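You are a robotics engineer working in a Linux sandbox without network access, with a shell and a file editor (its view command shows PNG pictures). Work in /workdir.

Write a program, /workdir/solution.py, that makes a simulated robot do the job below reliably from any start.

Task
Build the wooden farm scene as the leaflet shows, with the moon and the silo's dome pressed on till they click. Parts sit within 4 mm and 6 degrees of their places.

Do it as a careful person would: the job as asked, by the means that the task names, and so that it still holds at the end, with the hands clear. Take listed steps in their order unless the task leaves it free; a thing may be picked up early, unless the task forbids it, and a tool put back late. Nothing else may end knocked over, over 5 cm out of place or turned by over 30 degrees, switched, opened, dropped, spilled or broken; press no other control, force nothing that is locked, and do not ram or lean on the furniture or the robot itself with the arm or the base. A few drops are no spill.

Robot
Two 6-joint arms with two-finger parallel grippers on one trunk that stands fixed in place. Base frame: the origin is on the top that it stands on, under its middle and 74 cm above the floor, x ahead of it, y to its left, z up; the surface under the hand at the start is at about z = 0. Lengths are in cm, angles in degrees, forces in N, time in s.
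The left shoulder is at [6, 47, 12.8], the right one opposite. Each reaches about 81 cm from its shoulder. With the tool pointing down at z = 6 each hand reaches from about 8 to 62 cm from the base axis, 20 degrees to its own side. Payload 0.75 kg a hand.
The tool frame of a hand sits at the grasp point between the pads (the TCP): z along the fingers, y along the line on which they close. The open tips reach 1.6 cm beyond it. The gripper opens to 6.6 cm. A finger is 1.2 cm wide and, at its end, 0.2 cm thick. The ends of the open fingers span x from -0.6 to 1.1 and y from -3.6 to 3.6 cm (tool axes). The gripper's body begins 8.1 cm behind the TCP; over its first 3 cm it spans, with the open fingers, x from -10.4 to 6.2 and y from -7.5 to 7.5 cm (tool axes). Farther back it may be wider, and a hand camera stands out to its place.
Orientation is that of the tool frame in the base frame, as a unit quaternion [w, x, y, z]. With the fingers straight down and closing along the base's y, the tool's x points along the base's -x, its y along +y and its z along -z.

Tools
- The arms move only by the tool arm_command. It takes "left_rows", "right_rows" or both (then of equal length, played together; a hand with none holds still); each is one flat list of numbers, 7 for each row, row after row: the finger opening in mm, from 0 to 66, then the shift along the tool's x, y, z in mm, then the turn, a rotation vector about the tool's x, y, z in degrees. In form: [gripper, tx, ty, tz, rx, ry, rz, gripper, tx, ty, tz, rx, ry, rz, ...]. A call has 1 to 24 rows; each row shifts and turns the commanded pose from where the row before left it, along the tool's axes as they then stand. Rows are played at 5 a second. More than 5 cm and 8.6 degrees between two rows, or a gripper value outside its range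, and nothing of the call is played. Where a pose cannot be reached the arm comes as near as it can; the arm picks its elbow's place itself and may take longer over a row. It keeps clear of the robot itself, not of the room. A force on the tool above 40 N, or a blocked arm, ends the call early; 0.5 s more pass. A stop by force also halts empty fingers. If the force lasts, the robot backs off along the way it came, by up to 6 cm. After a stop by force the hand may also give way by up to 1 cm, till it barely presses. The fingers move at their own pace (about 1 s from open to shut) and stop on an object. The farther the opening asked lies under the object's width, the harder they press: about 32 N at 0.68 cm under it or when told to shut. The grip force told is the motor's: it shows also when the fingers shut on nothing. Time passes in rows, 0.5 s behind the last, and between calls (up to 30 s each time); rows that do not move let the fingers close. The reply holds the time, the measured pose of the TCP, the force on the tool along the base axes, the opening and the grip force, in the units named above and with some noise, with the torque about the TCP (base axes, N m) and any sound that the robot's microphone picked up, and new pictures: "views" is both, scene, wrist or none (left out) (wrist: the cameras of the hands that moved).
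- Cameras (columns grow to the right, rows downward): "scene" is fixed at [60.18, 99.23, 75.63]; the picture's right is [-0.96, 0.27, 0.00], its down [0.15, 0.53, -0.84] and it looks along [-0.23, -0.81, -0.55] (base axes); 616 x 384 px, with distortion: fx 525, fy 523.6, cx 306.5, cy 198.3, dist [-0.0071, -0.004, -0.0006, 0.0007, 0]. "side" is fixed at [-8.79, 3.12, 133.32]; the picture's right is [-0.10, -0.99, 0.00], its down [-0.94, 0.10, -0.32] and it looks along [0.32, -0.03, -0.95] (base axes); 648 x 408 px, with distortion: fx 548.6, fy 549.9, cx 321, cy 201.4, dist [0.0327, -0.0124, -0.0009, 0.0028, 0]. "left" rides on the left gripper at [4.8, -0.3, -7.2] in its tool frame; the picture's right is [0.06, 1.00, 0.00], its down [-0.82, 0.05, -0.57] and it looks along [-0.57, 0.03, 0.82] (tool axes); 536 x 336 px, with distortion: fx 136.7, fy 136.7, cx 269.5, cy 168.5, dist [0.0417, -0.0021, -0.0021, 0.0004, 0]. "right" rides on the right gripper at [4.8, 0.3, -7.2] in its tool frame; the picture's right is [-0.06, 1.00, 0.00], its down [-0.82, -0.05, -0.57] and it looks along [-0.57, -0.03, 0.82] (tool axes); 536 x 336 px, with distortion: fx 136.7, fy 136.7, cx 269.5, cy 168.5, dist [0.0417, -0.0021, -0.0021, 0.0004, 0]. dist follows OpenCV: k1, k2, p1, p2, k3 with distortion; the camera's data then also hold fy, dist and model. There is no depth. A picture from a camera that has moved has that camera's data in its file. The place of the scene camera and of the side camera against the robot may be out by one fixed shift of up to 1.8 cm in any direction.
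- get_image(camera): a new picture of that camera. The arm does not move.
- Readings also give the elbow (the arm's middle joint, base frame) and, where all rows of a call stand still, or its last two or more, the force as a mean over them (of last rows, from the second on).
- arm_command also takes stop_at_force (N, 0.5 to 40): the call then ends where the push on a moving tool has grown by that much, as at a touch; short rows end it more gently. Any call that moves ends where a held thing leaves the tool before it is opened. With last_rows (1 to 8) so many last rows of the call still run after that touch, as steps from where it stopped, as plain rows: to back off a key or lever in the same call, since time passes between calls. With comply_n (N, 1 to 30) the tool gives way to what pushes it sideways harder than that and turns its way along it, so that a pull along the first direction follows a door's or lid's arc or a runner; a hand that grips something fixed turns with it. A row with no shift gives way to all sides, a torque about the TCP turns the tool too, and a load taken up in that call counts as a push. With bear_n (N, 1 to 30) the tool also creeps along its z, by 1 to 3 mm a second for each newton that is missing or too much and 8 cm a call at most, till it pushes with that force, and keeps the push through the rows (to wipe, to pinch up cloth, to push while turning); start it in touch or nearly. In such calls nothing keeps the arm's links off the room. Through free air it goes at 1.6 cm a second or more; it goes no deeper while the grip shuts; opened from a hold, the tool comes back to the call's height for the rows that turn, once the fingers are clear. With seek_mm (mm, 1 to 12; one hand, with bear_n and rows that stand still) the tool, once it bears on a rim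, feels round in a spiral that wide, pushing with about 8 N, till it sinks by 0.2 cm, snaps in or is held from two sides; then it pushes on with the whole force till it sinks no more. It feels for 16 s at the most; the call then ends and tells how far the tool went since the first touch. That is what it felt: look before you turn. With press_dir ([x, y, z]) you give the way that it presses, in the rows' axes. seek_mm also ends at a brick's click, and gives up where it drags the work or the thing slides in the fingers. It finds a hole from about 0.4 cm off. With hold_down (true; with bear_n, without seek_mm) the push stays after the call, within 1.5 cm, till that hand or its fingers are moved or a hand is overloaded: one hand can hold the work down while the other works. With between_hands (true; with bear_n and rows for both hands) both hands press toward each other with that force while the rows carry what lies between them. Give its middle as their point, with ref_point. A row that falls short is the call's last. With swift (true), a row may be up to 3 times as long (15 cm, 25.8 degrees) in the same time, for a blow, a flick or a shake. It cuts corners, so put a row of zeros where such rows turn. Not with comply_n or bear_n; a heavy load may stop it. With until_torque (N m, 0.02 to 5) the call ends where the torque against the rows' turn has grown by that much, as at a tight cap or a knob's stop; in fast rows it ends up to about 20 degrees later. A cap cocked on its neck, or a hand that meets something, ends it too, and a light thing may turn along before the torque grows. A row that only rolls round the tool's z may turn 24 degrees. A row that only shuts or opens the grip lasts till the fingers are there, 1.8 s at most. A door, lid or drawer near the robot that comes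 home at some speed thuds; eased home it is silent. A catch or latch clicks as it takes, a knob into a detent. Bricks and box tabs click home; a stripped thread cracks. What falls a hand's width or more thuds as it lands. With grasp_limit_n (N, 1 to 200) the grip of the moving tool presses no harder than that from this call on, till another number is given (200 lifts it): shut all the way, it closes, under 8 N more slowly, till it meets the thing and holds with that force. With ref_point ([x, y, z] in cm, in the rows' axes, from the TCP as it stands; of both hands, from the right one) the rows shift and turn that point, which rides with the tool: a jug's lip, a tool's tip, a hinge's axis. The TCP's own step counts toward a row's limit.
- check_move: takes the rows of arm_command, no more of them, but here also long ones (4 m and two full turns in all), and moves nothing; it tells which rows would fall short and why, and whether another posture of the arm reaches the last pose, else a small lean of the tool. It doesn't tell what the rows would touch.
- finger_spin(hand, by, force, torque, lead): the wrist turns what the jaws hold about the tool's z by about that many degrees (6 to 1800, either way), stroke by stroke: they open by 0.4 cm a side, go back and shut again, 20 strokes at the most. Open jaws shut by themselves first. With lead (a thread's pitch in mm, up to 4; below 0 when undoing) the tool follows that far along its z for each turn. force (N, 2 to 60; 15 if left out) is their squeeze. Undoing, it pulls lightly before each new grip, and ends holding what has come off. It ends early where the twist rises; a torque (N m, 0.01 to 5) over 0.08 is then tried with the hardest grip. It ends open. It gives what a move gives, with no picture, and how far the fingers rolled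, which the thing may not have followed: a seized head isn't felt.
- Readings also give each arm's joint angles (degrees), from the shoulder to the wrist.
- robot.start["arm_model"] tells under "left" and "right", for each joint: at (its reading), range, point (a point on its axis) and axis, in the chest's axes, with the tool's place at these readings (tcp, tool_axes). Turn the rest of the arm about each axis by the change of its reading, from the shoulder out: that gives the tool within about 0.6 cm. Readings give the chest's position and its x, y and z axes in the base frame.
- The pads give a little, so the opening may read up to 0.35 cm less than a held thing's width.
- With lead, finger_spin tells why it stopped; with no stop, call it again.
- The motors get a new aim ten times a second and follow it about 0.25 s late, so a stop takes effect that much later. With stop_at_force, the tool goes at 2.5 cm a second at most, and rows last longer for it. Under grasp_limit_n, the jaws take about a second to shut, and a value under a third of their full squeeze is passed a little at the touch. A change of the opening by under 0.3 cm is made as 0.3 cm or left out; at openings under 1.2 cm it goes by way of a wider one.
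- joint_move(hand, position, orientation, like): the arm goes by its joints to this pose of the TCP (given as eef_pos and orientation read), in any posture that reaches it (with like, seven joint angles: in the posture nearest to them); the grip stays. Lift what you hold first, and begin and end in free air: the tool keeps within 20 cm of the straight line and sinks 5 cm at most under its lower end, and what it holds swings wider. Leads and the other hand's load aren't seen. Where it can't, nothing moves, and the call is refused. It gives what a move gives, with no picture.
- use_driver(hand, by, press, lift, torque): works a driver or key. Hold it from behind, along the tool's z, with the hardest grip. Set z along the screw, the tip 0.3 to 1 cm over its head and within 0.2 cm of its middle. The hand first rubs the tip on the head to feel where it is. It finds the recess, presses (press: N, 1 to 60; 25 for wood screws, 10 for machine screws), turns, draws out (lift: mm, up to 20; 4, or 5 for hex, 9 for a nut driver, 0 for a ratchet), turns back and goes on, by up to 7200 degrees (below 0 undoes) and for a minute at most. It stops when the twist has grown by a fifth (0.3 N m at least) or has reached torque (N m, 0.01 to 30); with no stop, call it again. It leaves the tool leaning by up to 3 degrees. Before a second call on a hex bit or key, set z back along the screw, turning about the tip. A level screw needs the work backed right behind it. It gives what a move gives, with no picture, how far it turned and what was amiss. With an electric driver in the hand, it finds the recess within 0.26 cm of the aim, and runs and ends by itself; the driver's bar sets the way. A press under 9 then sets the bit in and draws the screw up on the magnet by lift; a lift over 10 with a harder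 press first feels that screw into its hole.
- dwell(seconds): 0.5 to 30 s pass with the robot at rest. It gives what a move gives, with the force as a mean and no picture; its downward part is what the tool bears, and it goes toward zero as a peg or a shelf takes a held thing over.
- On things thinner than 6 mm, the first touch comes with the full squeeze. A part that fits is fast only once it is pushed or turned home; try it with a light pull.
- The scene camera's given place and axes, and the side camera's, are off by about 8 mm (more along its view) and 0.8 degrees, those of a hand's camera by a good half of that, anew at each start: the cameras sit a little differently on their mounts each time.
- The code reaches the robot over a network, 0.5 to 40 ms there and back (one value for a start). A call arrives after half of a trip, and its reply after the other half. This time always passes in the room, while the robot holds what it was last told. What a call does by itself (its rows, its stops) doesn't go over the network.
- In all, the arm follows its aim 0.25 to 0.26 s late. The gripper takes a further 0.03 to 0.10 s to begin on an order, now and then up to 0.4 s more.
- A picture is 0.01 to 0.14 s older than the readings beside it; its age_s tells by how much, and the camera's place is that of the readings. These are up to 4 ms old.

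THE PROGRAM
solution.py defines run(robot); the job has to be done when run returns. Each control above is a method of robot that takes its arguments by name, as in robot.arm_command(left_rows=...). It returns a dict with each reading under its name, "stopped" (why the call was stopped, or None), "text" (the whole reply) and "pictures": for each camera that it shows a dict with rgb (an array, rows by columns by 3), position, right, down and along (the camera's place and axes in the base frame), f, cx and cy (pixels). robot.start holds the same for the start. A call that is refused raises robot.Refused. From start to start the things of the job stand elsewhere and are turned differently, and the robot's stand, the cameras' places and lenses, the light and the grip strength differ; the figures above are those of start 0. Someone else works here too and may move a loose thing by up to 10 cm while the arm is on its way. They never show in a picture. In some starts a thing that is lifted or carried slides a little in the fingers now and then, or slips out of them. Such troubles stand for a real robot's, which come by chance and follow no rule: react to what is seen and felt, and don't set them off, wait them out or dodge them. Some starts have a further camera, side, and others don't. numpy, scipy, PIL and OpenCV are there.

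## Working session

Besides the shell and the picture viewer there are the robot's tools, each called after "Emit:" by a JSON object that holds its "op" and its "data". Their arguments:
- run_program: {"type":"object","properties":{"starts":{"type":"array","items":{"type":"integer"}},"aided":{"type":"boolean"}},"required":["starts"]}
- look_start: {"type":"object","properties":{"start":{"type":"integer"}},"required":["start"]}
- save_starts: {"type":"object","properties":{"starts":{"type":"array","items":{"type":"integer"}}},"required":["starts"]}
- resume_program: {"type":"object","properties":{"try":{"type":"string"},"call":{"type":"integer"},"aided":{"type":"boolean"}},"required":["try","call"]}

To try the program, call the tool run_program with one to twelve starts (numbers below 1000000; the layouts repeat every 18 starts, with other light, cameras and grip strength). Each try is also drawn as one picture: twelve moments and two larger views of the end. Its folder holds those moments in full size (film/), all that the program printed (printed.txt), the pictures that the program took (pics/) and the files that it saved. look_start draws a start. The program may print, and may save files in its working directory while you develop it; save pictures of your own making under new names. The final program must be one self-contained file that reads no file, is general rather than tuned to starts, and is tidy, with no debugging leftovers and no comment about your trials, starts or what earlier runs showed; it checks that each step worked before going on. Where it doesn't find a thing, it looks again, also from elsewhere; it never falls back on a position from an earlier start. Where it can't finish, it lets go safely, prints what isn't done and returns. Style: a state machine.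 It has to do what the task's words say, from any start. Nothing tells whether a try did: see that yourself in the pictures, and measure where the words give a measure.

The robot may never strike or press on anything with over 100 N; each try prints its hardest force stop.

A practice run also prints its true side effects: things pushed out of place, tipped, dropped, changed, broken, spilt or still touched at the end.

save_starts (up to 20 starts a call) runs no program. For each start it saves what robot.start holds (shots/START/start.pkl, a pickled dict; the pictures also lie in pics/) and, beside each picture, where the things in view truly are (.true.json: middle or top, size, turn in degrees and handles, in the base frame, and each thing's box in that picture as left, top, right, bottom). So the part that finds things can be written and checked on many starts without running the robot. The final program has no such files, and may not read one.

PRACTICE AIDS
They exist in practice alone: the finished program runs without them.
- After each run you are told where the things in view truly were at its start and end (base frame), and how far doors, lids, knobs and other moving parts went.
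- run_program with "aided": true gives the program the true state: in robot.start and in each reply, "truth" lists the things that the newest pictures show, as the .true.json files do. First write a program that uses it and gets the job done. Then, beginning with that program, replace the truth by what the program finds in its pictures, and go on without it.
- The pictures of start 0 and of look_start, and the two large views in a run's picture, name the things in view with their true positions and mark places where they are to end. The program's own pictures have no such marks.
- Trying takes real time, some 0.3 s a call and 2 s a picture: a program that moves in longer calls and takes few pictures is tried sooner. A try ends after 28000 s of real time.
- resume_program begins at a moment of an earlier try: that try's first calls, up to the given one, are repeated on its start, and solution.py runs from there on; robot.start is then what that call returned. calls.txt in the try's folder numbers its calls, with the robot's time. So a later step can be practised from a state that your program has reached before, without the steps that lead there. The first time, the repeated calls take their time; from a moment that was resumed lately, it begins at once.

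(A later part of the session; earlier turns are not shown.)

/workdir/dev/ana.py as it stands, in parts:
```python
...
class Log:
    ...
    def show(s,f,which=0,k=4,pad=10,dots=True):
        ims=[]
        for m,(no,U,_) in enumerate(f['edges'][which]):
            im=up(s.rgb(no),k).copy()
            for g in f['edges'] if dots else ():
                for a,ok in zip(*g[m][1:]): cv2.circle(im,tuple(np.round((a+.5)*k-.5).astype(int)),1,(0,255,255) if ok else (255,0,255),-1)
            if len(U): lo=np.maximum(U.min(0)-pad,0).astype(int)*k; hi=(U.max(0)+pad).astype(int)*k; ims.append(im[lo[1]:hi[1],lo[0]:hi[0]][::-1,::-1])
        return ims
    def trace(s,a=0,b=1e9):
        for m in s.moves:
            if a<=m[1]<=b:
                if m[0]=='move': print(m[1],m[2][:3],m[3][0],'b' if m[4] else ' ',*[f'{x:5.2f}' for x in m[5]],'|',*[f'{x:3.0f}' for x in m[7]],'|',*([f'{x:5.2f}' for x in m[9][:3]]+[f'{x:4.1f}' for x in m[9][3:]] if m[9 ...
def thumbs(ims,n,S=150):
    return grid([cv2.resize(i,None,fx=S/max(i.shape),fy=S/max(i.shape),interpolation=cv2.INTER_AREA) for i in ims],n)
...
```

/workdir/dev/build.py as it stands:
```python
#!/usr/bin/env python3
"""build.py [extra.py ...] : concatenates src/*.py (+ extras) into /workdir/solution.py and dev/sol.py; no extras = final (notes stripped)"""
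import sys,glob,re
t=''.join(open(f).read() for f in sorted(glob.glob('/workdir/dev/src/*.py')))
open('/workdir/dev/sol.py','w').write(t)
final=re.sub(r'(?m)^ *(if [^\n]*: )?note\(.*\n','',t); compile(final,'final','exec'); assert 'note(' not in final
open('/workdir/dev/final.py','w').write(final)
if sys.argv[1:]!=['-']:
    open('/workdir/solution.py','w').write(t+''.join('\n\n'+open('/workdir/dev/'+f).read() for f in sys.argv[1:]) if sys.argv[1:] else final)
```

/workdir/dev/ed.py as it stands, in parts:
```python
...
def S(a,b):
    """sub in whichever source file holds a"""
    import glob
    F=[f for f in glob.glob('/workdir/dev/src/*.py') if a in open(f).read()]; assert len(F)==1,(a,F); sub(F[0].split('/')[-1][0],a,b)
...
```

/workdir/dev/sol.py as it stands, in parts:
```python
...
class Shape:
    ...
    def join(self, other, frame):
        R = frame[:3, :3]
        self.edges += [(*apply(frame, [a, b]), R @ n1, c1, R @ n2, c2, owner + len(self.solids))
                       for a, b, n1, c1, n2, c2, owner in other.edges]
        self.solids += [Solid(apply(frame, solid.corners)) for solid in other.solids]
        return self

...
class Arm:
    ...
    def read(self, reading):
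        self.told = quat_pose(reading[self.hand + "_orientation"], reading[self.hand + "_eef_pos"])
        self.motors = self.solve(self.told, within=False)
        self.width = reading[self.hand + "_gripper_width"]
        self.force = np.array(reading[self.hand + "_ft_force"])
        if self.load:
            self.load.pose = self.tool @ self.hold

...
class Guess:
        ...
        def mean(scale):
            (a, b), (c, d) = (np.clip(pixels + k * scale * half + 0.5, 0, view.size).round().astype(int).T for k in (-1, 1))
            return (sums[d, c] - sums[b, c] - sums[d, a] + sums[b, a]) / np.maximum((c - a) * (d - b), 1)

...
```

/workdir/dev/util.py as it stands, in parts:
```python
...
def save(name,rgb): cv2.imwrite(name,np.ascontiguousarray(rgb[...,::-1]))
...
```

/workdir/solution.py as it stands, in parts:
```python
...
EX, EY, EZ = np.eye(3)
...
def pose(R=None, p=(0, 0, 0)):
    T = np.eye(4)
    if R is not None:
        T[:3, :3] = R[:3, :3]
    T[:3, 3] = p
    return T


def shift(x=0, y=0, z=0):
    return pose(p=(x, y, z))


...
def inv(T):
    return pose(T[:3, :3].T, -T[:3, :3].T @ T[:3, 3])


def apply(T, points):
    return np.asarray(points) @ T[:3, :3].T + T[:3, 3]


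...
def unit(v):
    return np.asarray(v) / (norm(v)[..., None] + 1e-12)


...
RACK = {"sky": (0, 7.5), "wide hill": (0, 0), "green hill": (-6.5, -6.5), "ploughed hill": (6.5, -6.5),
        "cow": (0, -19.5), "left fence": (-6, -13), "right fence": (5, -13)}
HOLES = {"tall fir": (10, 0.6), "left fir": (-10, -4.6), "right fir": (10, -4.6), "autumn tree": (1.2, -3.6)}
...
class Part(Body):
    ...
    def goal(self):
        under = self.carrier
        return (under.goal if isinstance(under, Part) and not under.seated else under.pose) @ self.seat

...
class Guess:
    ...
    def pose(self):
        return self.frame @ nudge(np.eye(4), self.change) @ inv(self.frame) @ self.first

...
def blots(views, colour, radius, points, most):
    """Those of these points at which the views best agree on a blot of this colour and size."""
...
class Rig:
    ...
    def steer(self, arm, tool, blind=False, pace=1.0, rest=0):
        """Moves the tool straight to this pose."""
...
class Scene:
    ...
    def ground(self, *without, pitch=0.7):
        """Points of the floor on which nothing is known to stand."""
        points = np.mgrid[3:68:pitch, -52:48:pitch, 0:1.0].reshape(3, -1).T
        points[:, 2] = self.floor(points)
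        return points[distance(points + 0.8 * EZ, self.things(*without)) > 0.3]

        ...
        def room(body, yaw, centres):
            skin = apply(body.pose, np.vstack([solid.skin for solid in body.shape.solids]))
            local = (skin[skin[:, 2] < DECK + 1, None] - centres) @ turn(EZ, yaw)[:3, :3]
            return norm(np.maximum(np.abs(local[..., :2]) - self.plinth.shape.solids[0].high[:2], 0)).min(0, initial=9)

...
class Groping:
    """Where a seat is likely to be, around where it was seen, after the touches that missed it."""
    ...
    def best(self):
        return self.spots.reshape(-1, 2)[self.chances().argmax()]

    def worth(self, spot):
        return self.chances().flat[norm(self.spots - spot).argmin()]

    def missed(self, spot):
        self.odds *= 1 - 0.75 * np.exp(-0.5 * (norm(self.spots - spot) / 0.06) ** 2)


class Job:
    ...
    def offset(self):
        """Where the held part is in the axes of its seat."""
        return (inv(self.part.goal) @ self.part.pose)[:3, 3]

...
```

```bash
cd /workdir/dev; cat > t4.py <<'E'
import glob,re,numpy as np,collections
np.set_printoptions(suppress=True,precision=2,linewidth=200)
H=collections.defaultdict(list)
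for d in sorted(glob.glob('/workdir/runs/0[45][01]_start*')):
    part=None; first=False
    L=open(d+'/notes.txt').read().split('\n')
    for i,l in enumerate(L):
        if l.startswith('=='): part=' '.join(l.split()[2:-4]); first=True
        if l.startswith('hop') and part!='moon':
            v=[float(x) for x in re.findall(r'-?\d+\.\d*',l)]
            nx=[m for m in L[i+1:i+12] if m.startswith(('gone in','NB not in','hop','=='))]
            res='in' if nx and nx[0].startswith('gone in') else 'notin' if nx and nx[0].startswith('NB not') else 'rim'
            H[part].append((d[-8:],first,res,v)); first=False
for p,h in H.items():
    f=[x for x in h if x[1]]; ok=np.array([x[3] for x in f if x[2]=='in']); bad=np.array([x[3] for x in f if x[2]!='in'])
    print(f'{p:14}',len(f),'first-in',len(ok),'touches',len(h),'notin',sum(x[2]=='notin' for x in h),'ok',ok.mean(0)[[0,1,3,4]],'bad',bad.mean(0)[[0,1,3,4]] if len(bad) else '')
for x in H['green hill']:
    if x[2]!='in' or not x[1]: print(x[0],int(x[1]),x[2],np.array(x[3]))
E
python3 t4.py
```

```text
sky            48 first-in 28 touches 105 notin 0 ok [-0.05 -0.    0.08  0.18] bad [-0.04 -0.03  0.16  0.11]
wide hill      48 first-in 44 touches 54 notin 5 ok [-0.05 -0.02  0.08  0.16] bad [-0.02 -0.05 -0.18  0.5 ]
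ploughed hill  48 first-in 38 touches 69 notin 10 ok [ 0.05 -0.03 -0.06  0.06] bad [ 0.04 -0.01 -0.03  0.12]
green hill     53 first-in 36 touches 82 notin 19 ok [-0.07 -0.03  0.05  0.11] bad [-0.04 -0.01 -0.11  0.21]
house          47 first-in 41 touches 53 notin 0 ok [ 0.05 -0.02 -0.02  0.03] bad [ 0.07 -0.03 -0.03  0.06]
silo           46 first-in 38 touches 56 notin 0 ok [ 0.04 -0.02 -0.04  0.05] bad [ 0.09 -0.01 -0.04  0.09]
barn           49 first-in 36 touches 66 notin 0 ok [ 0.01 -0.01 -0.01  0.06] bad [ 0.03 -0.03  0.04  0.06]
house roof     47 first-in 33 touches 62 notin 0 ok [ 0.06 -0.01 -0.02  0.02] bad [ 0.05 -0.04 -0.05  0.03]
dome           46 first-in 40 touches 54 notin 0 ok [ 0.04  0.03 -0.1  -0.04] bad [ 0.1  -0.01 -0.08 -0.11]
barn roof      47 first-in 31 touches 68 notin 0 ok [ 0.05 -0.02 -0.02  0.02] bad [ 0.06 -0.01 -0.06  0.07]
tall fir       47 first-in 37 touches 57 notin 0 ok [ 0.05 -0.02 -0.09  0.13] bad [ 0.03 -0.03 -0.12  0.13]
left fir       47 first-in 31 touches 73 notin 0 ok [ 0.08 -0.02 -0.03  0.05] bad [ 0.05 -0.03 -0.07  0.06]
right fir      47 first-in 43 touches 51 notin 0 ok [ 0.06 -0.03 -0.08  0.08] bad [ 0.04 -0.06 -0.38  0.21]
autumn tree    47 first-in 39 touches 67 notin 5 ok [ 0.07 -0.02  0.01  0.05] bad [ 0.04 -0.05 -0.01  0.04]
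cow            48 first-in 40 touches 64 notin 1 ok [-0.06 -0.02  0.06  0.01] bad [-0.04 -0.01  0.15  0.03]
left fence     47 first-in 37 touches 58 notin 0 ok [-0.04 -0.01  0.02  0.01] bad [-0.04 -0.02 -0.   -0.01]
right fence    47 first-in 31 touches 67 notin 0 ok [-0.06 -0.01  0.02  0.04] bad [-0.06 -0.05  0.05  0.  ]
_start87 1 rim [-0.04 -0.07  0.13 -0.03  0.   -0.01]
_start87 0 notin [-0.03 -0.05  0.07 -0.41  0.43 -1.28]
_start87 0 in [-0.07 -0.11  0.17 -0.45  0.33 -1.27]
_start87 1 rim [-0.08  0.04  0.06 -0.    0.12 -0.06]
_start87 0 in [-0.05 -0.02  0.22  0.05  0.11 -1.2 ]
_start90 1 rim [-0.04 -0.04  0.17  0.04  0.19 -0.26]
_start90 0 in [-0.1  -0.09 -0.01  0.06  0.14 -1.29]
start100 1 rim [-0.01 -0.02  0.22  0.28 -0.03 -0.03]
start100 0 rim [-0.03 -0.07  0.16  0.3   0.06 -0.47]
start100 0 rim [-0.06 -0.01  0.19  0.26  0.29 -0.77]
start100 0 notin [-0.1  -0.03  0.11  0.05  0.02 -1.63]
start100 0 rim [0.34 0.15 1.44 0.51 0.35 1.54]
start100 1 notin [-0.03 -0.1   0.15 -0.12  0.15 -1.95]
start100 1 notin [-0.1  -0.11 -0.06 -0.1   0.14 -1.66]
start100 0 notin [ 0.01  0.01  0.17 -0.15  0.02 -1.92]
_start93 1 notin [ 0.03 -0.02  0.21 -0.29  0.41 -1.02]
_start93 0 in [-0.02  0.02  0.06  0.07  0.17 -1.28]
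start105 1 rim [-0.16  0.07  0.   -0.12  0.14 -0.01]
start105 0 notin [ 0.    0.04 -0.01 -0.27  0.29 -1.11]
start105 0 in [ 0.03 -0.11  0.09  0.04  0.14 -1.17]
start106 1 notin [-0.02  0.04 -0.03 -0.31  0.23 -1.17]
start106 0 in [-0.04  0.01  0.21  0.04  0.06 -1.3 ]
start109 1 rim [-0.05 -0.09  0.04 -0.06 -0.07  0.  ]
start109 0 rim [0.04 0.04 0.2  0.07 0.13 0.03]
start109 0 notin [-0.02  0.01  0.14 -0.34  0.35 -1.08]
start109 0 in [-0.05 -0.07  0.17 -0.01  0.12 -1.2 ]
start113 1 rim [-0.07 -0.02  0.12 -0.03  0.18  0.03]
start113 0 in [-0.12 -0.03  0.14  0.11  0.08 -1.26]
start116 1 notin [-0.01 -0.05  0.02 -0.36  0.49 -1.33]
start116 0 notin [-0.   -0.08  0.15 -0.09  0.1  -1.34]
start116 0 notin [-0.06  0.02  0.14 -0.07  0.22 -1.29]
start116 0 notin [-0.06 -0.05  0.08 -0.41  0.32 -1.16]
start116 1 rim [-0.03  0.03  0.19  0.12  0.11 -0.1 ]
start116 0 in [-0.02 -0.04  0.01  0.03  0.04 -1.23]
start119 1 rim [ 0.09  0.26  0.55  0.18  0.23 -0.07]
start119 0 rim [-0.07 -0.11  0.11  0.06 -0.03 -0.04]
start119 0 in [-0.11  0.03 -0.09  0.08  0.14 -1.3 ]
start120 1 notin [-0.04 -0.    0.19 -0.44  0.44 -1.31]
start120 0 rim [-0.02 -0.04  0.2   0.03 -0.06 -0.01]
start120 0 in [-0.15 -0.09 -0.06  0.09  0.16 -1.3 ]
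start122 1 notin [-0.11 -0.03  0.04 -0.28  0.41 -1.01]
start122 0 notin [-0.04 -0.02  0.08 -0.39  0.34 -1.32]
start122 0 notin [-0.02 -0.13  0.05 -0.39  0.41 -1.29]
start122 0 notin [-0.03 -0.03  0.09 -0.37  0.38 -1.26]
start125 1 notin [ 0.03 -0.13  0.04 -0.31  0.39 -1.22]
start125 0 in [-0.04  0.01  0.06  0.04  0.05 -1.32]
```

```bash
cd /workdir/dev; grep -n "green hill" ../runs/051_start122/notes.txt | head -30 | cut -c1-80; ./w 051_start122 380 520 | head -60
```

```text
163:== LOCATE green hill call 491 cpu 54
165:== PLAN green hill call 501 cpu 54
167:== PICK green hill call 501 cpu 57
170:== EXAMINE green hill call 518 cpu 57
174:== CARRY green hill call 526 cpu 57
175:== INSERT green hill call 530 cpu 58
220:SETBACK INSERT green hill the green hill has shifted in the fingers 
221:== RECOVER green hill call 616 cpu 68
223:== EXAMINE green hill call 623 cpu 68
227:== PLAN green hill call 629 cpu 69
229:== HAND_OVER green hill call 629 cpu 71
234:== PLAN green hill call 661 cpu 72
236:== HAND_OVER green hill call 661 cpu 73
241:== CARRY green hill call 692 cpu 74
242:== INSERT green hill call 696 cpu 74
253:== RELEASE green hill call 717 cpu 77
254:== CHECK green hill call 725 cpu 77
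258:== CHOOSE green hill call 727 cpu 77
609:final green hill 0.84 191.75 [ 0.03  0.07 -0.11  0.87 -0.12 -0.18]
== RELEASE wide hill call 380
== CHECK wide hill call 388
measure 0.94 [-0.24 0.02 -0.14 0.88 -1.34 -0.35] 0.94 [-0.06 0.02 0.02 -0.04 0.01 -0.1]
CHECK 0.94 [-0.03 0.05 -0.15] 0.16 0.12
== CHOOSE wide hill call 390
== LOCATE ploughed hill call 390
located 0.92 [0.03 -0.01 0.03 -0. 0.09 0.01]
== PLAN ploughed hill call 401
plan left right False 5.58 (4.2, 0, 4.7)
== PICK ploughed hill call 401
again 0.92 91.73 101.00 [-0.05 -0.02 0.04 -0.04 -0.16 -0.]
grip 0.48 [-0. -0.01 -0.01 0.27 0.25 0.26]
== HAND_OVER ploughed hill call 418
in hand 0.87 173.50 [-0.2 -0.01 0.47 0.39 0.12 -0.09]
again 0.80 44.79 60.25 [0.02 -0.01 -0.1 -0.11 -0.15 -0.11]
grip 0.48 [0.12 0. 0.24 0.12 -0.21 0.14]
== CARRY ploughed hill call 449
== INSERT ploughed hill call 453
in hand 0.81 194.00 [-0.01 0.04 0.02 0.05 -0.03 0.43]
measure 0.82 [0.02 0.04 -0.01 0.05 0.07 0.42] 0.91 [0.01 0.02 -0.01 0.04 0.48 -0.16]
hop [0.05 0.03 0.16] [-0.12 0.04 -0.02]
in hand 0.80 192.75 [-0.01 0.01 -0. 0.05 -0.1 -0.03]
measure 0.79 [0.02 0.04 0.01 0.03 0.01 0.48] 0.89 [-0.03 -0.01 0.01 0.03 -0.01 0.17]
hop [0.04 -0.1 0.07] [-0.05 0.07 -1.15]
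in hand 0.81 127.75 [0.02 0.01 0.01 0.1 0.16 -0.1]
measure 0.82 [-0.01 0.04 -0.04 0.12 -0.08 0.37] 0.82 [0.06 -0.02 0.01 -0.04 -0.02 -0.13]
gone in [-0.02 0.04 0.05] 0.07 0.82
== RELEASE ploughed hill call 481
== CHECK ploughed hill call 489
measure 0.81 [0.04 0.01 -0.06 -0.38 -0.62 -0.27] 0.84 [-0.01 -0.01 -0.02 -0.05 -0.04 0.]
CHECK 0.81 [-0. 0.08 -0.05] 0.07 0.72
== CHOOSE ploughed hill call 491
== LOCATE green hill call 491
located 0.93 [-0.03 0.04 -0.01 0.56 -0.46 0.2]
== PLAN green hill call 501
plan left left False 4.17 (-4.2, 0, 5.3)
== PICK green hill call 501
again 0.91 57.42 66.75 [-0.01 0. 0. -0.01 -0.04 -0.]
grip 0.48 [0.08 0.07 0.06 -0.12 0.16 -0.35]
== EXAMINE green hill call 518
in hand 0.82 135.00 [-0.05 0. 0.03 0.54 -0.88 0.49]
examined 0.22 0 2
```

```bash
cd /workdir/dev; ./w 051_start122 530 700 | grep -v "^==\|^plan\|^grip\|^again"; cat > t1.py <<'E'
from ana import *
L=Log('051_start122')
L.trace(530,578)
fs=[f for f in L.fits if f['by']=='measure' and 530<=f['calls']<=616]
ims=[]
for f in fs[:2]: ims+=L.show(f,dots=False,pad=12)
save('o.png',thumbs(ims,2,420))
E
python3 t1.py
```

```text
in hand 0.78 195.50 [-0. -0.02 -0.05 0.03 0.47 0.47]
measure 0.77 [-0.01 -0.04 0.06 -1.04 0.56 0.38] 0.90 [0.06 -0.02 0.02 -0. -0.41 0.29]
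hop [-0.11 -0.03 0.04] [-0.28 0.41 -1.01]
in hand 0.67 148.75 [0.04 -0.04 -0.07 -0.37 -5.15 -0.31]
measure 0.68 [0.01 -0.04 -0.01 -0.18 -1.31 0.09] 0.90 [0.01 -0.1 -0.01 -0.01 0.06 -0.4]
NB not in [0.11 0.19 0.63] 0.71 7.10
in hand 0.75 189.25 [-0.06 0.01 -0.05 0.04 -0.54 0.06]
measure 0.72 [0.08 -0.03 0.04 -0.51 0.22 0.02] 0.90 [-0. 0.03 0.01 -0.03 -0.01 0.04]
hop [-0.04 -0.02 0.08] [-0.39 0.34 -1.32]
in hand 0.66 140.25 [0.05 -0.02 -0.04 -0.7 -6.23 -0.61]
measure 0.68 [0.04 -0.04 -0.07 -0.02 -1.42 -0.16] 0.89 [0.02 -0.09 0.01 -0.01 0.05 -0.24]
NB not in [0.14 0.18 0.6] 0.67 7.91
in hand 0.68 181.25 [0.06 -0. -0.03 0.09 -0.45 0.18]
measure 0.66 [-0.01 -0.03 0.01 -0.14 -0.04 -0.05] 0.90 [0.01 0.01 -0.03 0.01 -0.01 0.1]
hop [-0.02 -0.13 0.05] [-0.39 0.41 -1.29]
in hand 0.67 145.50 [-0.09 -0.04 -0.1 -0.4 -5.64 -0.61]
measure 0.68 [0.13 -0.05 0.01 0.23 -1.24 -0.27] 0.88 [0.1 -0.12 0.02 -0.02 -0.03 -0.49]
NB not in [0.07 0.22 0.55] 0.65 7.12
in hand 0.66 178.75 [0.1 0.02 -0.03 -0.14 -0.75 0.16]
measure 0.63 [-0.03 -0.02 -0. -0.08 -0.18 -0.07] 0.88 [-0.01 -0.04 0. -0.04 -0.02 0.02]
hop [-0.03 -0.03 0.09] [-0.37 0.38 -1.26]
in hand 0.68 139.25 [-0.06 -0.03 -0.07 -0.48 -5.57 -0.68]
measure 0.67 [0.14 -0.03 0.02 0.28 -1.22 -0.43] 0.87 [0.14 -0.07 -0.01 -0.02 0.04 -0.46]
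NB not in [0.11 0.13 0.54] 0.61 7.39
in hand 0.67 169.50 [0.01 0. -0.03 -0.78 -0.7 0.36]
measure 0.64 [0.04 -0.03 0. -0.84 0.22 -0.1] 0.86 [-0.03 -0.03 -0.02 0.09 -0.01 -0.07]
SETBACK INSERT green hill the green hill has shifted in the fingers 
plinth 0.82 0.82 [-0.04 0.07 0.01 -0.01 0.28 -0.12]
in hand 0.70 176.75 [0.03 -0.01 -0.04 -0.76 0.22 0.42]
examined 0.13 0 2
in hand 0.68 180.00 [0.06 0. -0.06 -0.29 -0.49 0.25]
in hand 0.85 212.00 [-0.13 0.04 -0.05 0.09 -0.34 0.]
in hand 0.75 203.00 [-0.01 -0.02 -0.03 0.2 -0.03 0.45]
measure 0.72 [0.02 -0.03 0.01 -0.66 0.27 0.48] 0.86 [0.11 -0.08 0.04 -0. -0.32 0.23]
hop [-0.09 -0.06 0.05] [0.04 0.09 -1.28]
in hand 0.85 128.50 [0.03 -0. -0.06 0.29 0.12 -0.1]
measure 0.85 [-0.02 -0.02 0.06 -0.25 -0.11 0.09] 0.87 [-0.01 -0.01 -0. -0.04 0.01 -0.16]
gone in [0.02 0.03 -0.08] 0.10 0.97
530 CAR l    0.07 -0.03  0.02 |   1  -1   4 | -0.03 -0.09  2.48 -0.1  0.0 -0.1
531 INS r    0.43 -0.12  0.91 |  -3 -14  -1 |
532 INS r   -0.13  0.05  0.50 |  -3 -15  -1 |
535 INS l   -0.03 -0.09 -0.00 |   1  -2   3 | -0.12 -0.01  1.97 -0.1 -0.1 -0.1
536 INS l   -0.02 -0.07  0.15 |   0   1   3 | -0.11 -0.05  1.50 -0.3 -0.0 -0.2
537 INS l   -0.04  0.02  0.08 |   3  -1   2 | -0.07  0.05  1.30 -0.1  0.3  0.1
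538 INS l   -0.04 -0.02 -0.00 |   1  -1   2 | -0.07  0.05  1.30 -0.1  0.3  0.1
539 INS l   -0.04 -0.02 -0.00 |   2  -1   3 | -0.07  0.05  1.30 -0.1  0.3  0.1
540 INS l   -0.01 -0.03  0.04 |  -1   1   2 | -0.11 -0.03  1.24 -0.7  0.5  0.3
541 INS l b  0.02  0.06 -0.20 |  -1  -1   4 | -0.01 -0.03  1.14 -0.0  0.1 -0.2
542 INS l b -0.03  0.10 -0.35 |   1  -0   5 |  0.05  0.03  1.11 -0.2 -0.1  0.1
543 INS l b -0.08  0.11 -0.46 |  -2   3   6 |  0.06  0.09  1.02 -0.2 -0.1  0.1
544 INS l b -0.13  0.08 -0.63 |  -1   2   8 |  0.05  0.15  1.00 -0.3 -0.3  0.3
545 INS l b -0.16  0.02 -0.73 |   0   3   9 |  0.01  0.19  0.92 -0.4 -0.5  0.6
546 INS l b -0.28 -0.06 -0.75 |  -3   6  12 | -0.06  0.28  0.75 -0.9 -0.5  0.8
547 INS l b -0.35 -0.12 -0.88 |  -3   9  14 | -0.11  0.35  0.68 -1.2 -0.6  1.2
548 INS l b -0.34 -0.21 -0.86 |  -5   8  14 | -0.21  0.35  0.46 -1.2 -0.5  1.2
549 INS l b -0.39 -0.28 -0.80 |  -1   8  11 | -0.28  0.41  0.19 -1.1 -0.4  1.2
553 INS l b -0.03  0.03  0.35 |   2  -1  -6 |  0.13  0.17  1.94 -1.7 -6.8  0.6
556 INS l    0.18  0.05  0.10 |   1   2  -6 |  0.03 -0.26  1.86 -0.4 -0.1 -0.0
557 INS l    0.02  0.07 -0.18 |  -6   3   1 |  0.02 -0.04  1.82  0.3  0.1 -0.1
558 INS l   -0.00 -0.03 -0.13 |   0   0   3 | -0.07 -0.00  1.61  0.6  0.2 -0.2
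559 INS l   -0.02  0.01  0.15 |  -1  -0   4 | -0.04 -0.02  1.28  0.4  0.2 -0.1
560 INS l b -0.05  0.03 -0.20 |   1   0   5 |  0.01  0.02  1.12  0.5  0.0 -0.3
561 INS l b -0.06  0.05 -0.38 |  -0  -0   7 |  0.03  0.06  1.11  0.5 -0.1 -0.0
562 INS l b -0.13  0.05 -0.40 |   2   1   6 |  0.05  0.13  0.94  0.4 -0.2  0.1
563 INS l b -0.19  0.02 -0.56 |  -2   3  11 |  0.03  0.22  0.90  0.3 -0.3  0.4
564 INS l b -0.27 -0.01 -0.71 |  -3   4  11 | -0.00  0.28  0.85  0.0 -0.3  0.6
565 INS l b -0.28 -0.12 -0.72 |  -1   5  11 | -0.10  0.30  0.67 -0.0 -0.4  0.8
566 INS l b -0.29 -0.21 -0.79 |  -3   6  13 | -0.20  0.31  0.54 -0.3 -0.3  1.0
567 INS l b -0.36 -0.33 -0.64 |  -3   9  13 | -0.33  0.37  0.18 -0.4 -0.2  1.1
568 INS l b -0.34 -0.38 -0.55 |  -2   9  11 | -0.39  0.34 -0.12 -0.2 -0.1  0.8
572 INS l b -0.07 -0.04  0.84 |  -1   0  -6 |  0.02  0.18  1.37 -1.6 -7.0  1.2
575 INS l   -0.08 -0.17 -0.03 |   2   0  -7 | -0.16  0.05  2.02  0.2 -0.5 -0.1
576 INS l   -0.06  0.08 -0.19 |  -7   5   1 |  0.04  0.03  1.83  0.4  0.0 -0.4
577 INS l   -0.05  0.03 -0.09 |   2  -0   3 |  0.00  0.06  1.59  0.2  0.1 -0.1
578 INS l    0.12  0.02 -0.03 |  -0  -1   2 | -0.02 -0.16  1.45 -0.1  0.2 -0.4
```

View /workdir/dev/o.png

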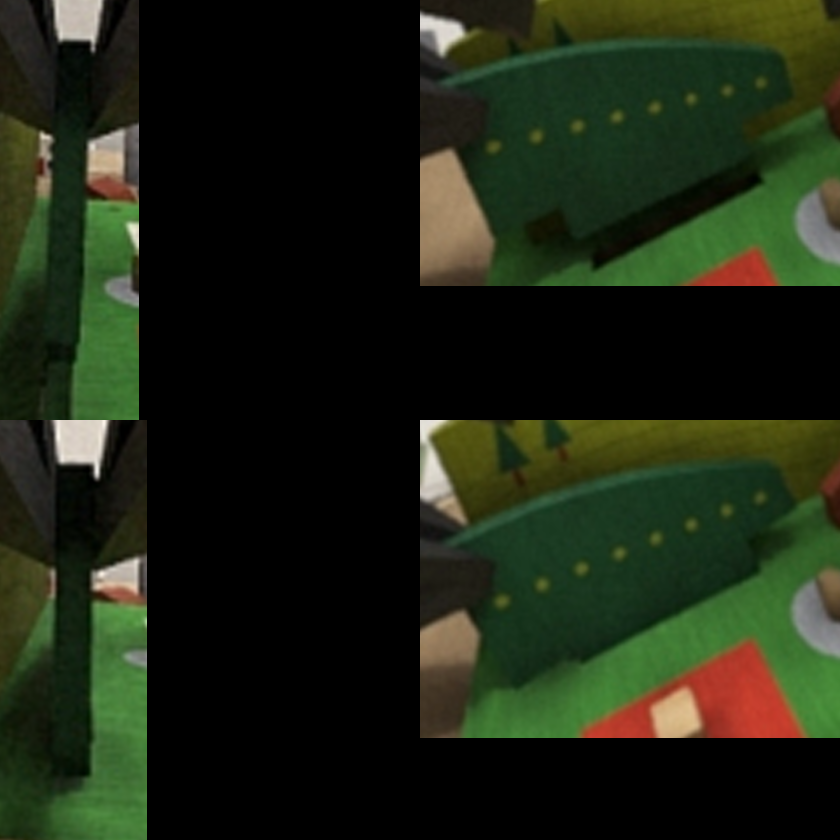

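```bash
cd /workdir/dev; sed -i '/^for p,h in H.items/,$d' t4.py; cat >> t4.py <<'E'
for p,h in H.items():
    s=np.sign(np.mean([x[3][0] for x in h if x[1]])); A=np.array([[x[3][0]*s,x[3][1],x[2]=='in',x[1]] for x in h]); print(f'{p:14}',end='')
    for c,edges in((0,(-1,-.03,.02,.07,.12,1)),(1,(-1,-.09,-.04,.01,.06,1))):
        for a,b in zip(edges,edges[1:]):
            m=(A[:,c]>=a)&(A[:,c]<b); print(f'{int(A[m,2].sum()):3}/{m.sum():<3}',end='')
        print(' | ',end='')
    print()
E
python3 t4.py
```

```text
sky             3/8    8/26  12/29  21/28   4/14  |   5/16  12/34  19/33   9/16   3/6   | 
wide hill       0/1   10/11  23/26  10/11   5/5   |   5/8   12/12  17/19  12/12   2/3   | 
ploughed hill   1/1    5/10  26/37  13/18   3/3   |   3/5   22/27  11/16  11/20   1/1   | 
green hill      0/3    5/12  19/36  19/25   5/6   |   3/8   16/23  19/30  10/18   0/3   | 
house           0/0   10/11  20/22  12/14   5/6   |   1/1   11/15  24/24  11/13   0/0   | 
silo            2/2    7/8   19/24  14/17   4/5   |   4/5    9/14  14/14  18/21   1/2   | 
barn           12/14  11/16  10/14  10/14   4/8   |   1/3    7/10  27/35   8/8    4/10  | 
house roof      0/1    3/4   27/33  13/18   4/6   |   2/3   15/18  15/22  14/18   1/1   | 
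dome            1/1   14/16  16/16  13/17   2/4   |   0/1    0/1   14/17  21/23  11/12  | 
barn roof       4/5    4/10  13/16  19/29   7/8   |   2/3    9/17  25/29   9/15   2/4   | 
tall fir        1/1    9/14  20/22  15/17   2/3   |   2/2   16/21  21/24   7/9    1/1   | 
left fir        0/3    5/9   20/26   9/16  13/19  |   1/3   10/20  24/33   6/10   6/7   | 
right fir       0/0    6/7   22/24  15/16   4/4   |   3/3   15/18  19/20  10/10   0/0   | 
autumn tree     2/4    6/12  13/18  18/22   8/11  |   1/3    9/15  24/34  11/13   2/2   | 
cow             0/0    9/13  21/26  12/20   5/5   |   2/2   13/15  22/32  10/14   0/1   | 
left fence      1/3   13/16  18/20  13/15   2/4   |   0/1   14/14  14/21  19/22   0/0   | 
right fence     0/0   10/16  15/19  14/21   8/11  |   1/5    9/16  20/24  15/19   2/3   | 
```

```bash
cd /workdir/dev; cat > e1.py <<'E'
from ed import *
S('''            groping = Groping(0.04 * unit(apply(inv(part.goal), arm.shoulder)[:2]))''','''            groping = Groping((0.08 if part.long else 0.04) * unit(apply(inv(part.goal), arm.shoulder)[:2]))''')
S('''                groping.missed((spot + self.offset)[:2] / 2)
                rig.steer(arm, shift(*part.goal''','''                if home and part.long:
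                    # A board that tips on the rim leans toward its slot.
                    groping = Groping(groping.best() + (np.clip(part.pose[:3, 2] @ part.goal[:3, 0], -0.06, 0.06), 0))
                else:
                    groping.missed((spot + self.offset)[:2] / 2)
                rig.steer(arm, shift(*part.goal''')
E
python3 e1.py; python3 build.py; cd ..; python3 -c "
import ast;s=open('solution.py').read();ast.parse(s);print(len(s.split(chr(10))))
import solution"; grep -n "note(\|DEGS\|traceback\|open(\|pickle" solution.py; awk 'length>140{print FILENAME": "FNR": "length}' solution.py; python3 -m pyflakes solution.py 2>&1 | head; sed -n 1,30p solution.py; df -h /workdir | tail -1
```

```text
2382
649:    def into_the_open(q):
668:    nodes += [q for end in (arm.q, goal) * effort for q in into_the_open(end)]
solution.py: 1098: 143
solution.py: 1419: 142
solution.py: 1604: 143
solution.py: 2171: 143
python3.13: No module named pyflakes
"""Builds the wooden farm scene. Lengths are in cm; poses are 4 x 4 matrices."""
import contextlib
import functools
import itertools
from collections import Counter, namedtuple
from enum import Enum

import cv2
import numpy as np
from scipy.optimize import least_squares
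from scipy.sparse.csgraph import dijkstra
from scipy.spatial import ConvexHull

HANDS = ("left", "right")
OTHER = {"left": "right", "right": "left"}
EX, EY, EZ = np.eye(3)
DEG = np.pi / 180


# ---------------------------------------------------------------- poses

def rot(vector):
    return cv2.Rodrigues(np.array(vector, float))[0]


def rotvec(R):
    v = np.array([R[2, 1] - R[1, 2], R[0, 2] - R[2, 0], R[1, 0] - R[0, 1]]) / 2
    sin, cos = norm(v), (R[0, 0] + R[1, 1] + R[2, 2] - 1) / 2
    if sin > 1e-6:
        return v * np.arctan2(sin, cos) / sin
/dev/vda        252G  7.9G   74G  10% /
```

```bash
cd /workdir; for n in 1098 1419 1604 2171; do sed -n "$((n-1)),$((n+1))p" solution.py; echo; done
```

```text
        span = 1 if part.round and abs(rest[2, 2]) > 0.99 else 180 if number == 0 and part.name not in SLOTS else 360
        for spot in ground[blots(views, part.colour, np.median(part.bulk.high - part.bulk.low) / 2, ground + height * EZ, 4 if number else 7)]:
            near = showing(views, spot + height * EZ, others)

    """The best ways to serve all these stations with one arm and one grasp, as (cost, stances)."""
    hopes = [(grasp.cost + sum(s.efforts(arm, grasp).min(initial=np.inf) for s in stations), arm, grasp) for arm in arms for grasp in options]
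    found = []

            for name, body in (("rack", self.rack), *self.parts.items()):
                cost += (200 if name in ("rack", *RACK) else 20 if name in HOLES else 6) * np.maximum(0, 1 - room(body, yaw, spots) / 2.5) ** 2
        chain = [(cost + norm(spots - BUILDING_SITE) ** 2).argmin()]

            height = self.offset[2] - part.depth
            if height < 0.02 or (enough < 0.8 and arm.lag @ axes[:, 2] < -0.25) or (height < 0.24 and groping.worth(self.offset[:2]) > enough):
                break
```

```bash
cd /workdir/dev; cat > e1.py <<'E'
from ed import *
S('''        for spot in ground[blots(views, part.colour, np.median(part.bulk.high - part.bulk.low) / 2, ground + height * EZ, 4 if number else 7)]:''',
'''        for spot in ground[blots(views, part.colour, radius, ground + height * EZ, 4 if number else 7)]:''')
S('''    best = 0, None
    spread, reaches = ((1, 1, 0.6''','''    best, radius = (0, None), np.median(part.bulk.high - part.bulk.low) / 2
    spread, reaches = ((1, 1, 0.6''')
S('''for s in stations), arm, grasp) for arm in arms for grasp in options]''','''for s in stations), arm, grasp)
             for arm in arms for grasp in options]''')
S('''                cost += (200 if name in ("rack", *RACK) else 20 if name in HOLES else 6) * np.maximum(0, 1 - room(body, yaw, spots) / 2.5) ** 2''',
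'''                weight = 200 if name in ("rack", *RACK) else 20 if name in HOLES else 6
                cost += weight * np.maximum(0, 1 - room(body, yaw, spots) / 2.5) ** 2''')
S('''            if height < 0.02 or (enough < 0.8 and arm.lag @ axes[:, 2] < -0.25) or (height < 0.24 and groping.worth(self.offset[:2]) > enough):''',
'''            bears = height < 0.02 or (enough < 0.8 and arm.lag @ axes[:, 2] < -0.25)
            if bears or (height < 0.24 and groping.worth(self.offset[:2]) > enough):''')
E
python3 e1.py; python3 build.py; cd ..; python3 -c "import solution"; awk 'length>140{print FILENAME": "FNR": "length}' solution.py; sed -n '/def swing/,/def shut_in/p' solution.py | grep -n weight; cp solution.py dev/final_052.py
```

```text
18:                weight = 200 if name in ("rack", *RACK) else 20 if name in HOLES else 6
19:                cost += weight * np.maximum(0, 1 - room(body, yaw, spots) / 2.5) ** 2
```

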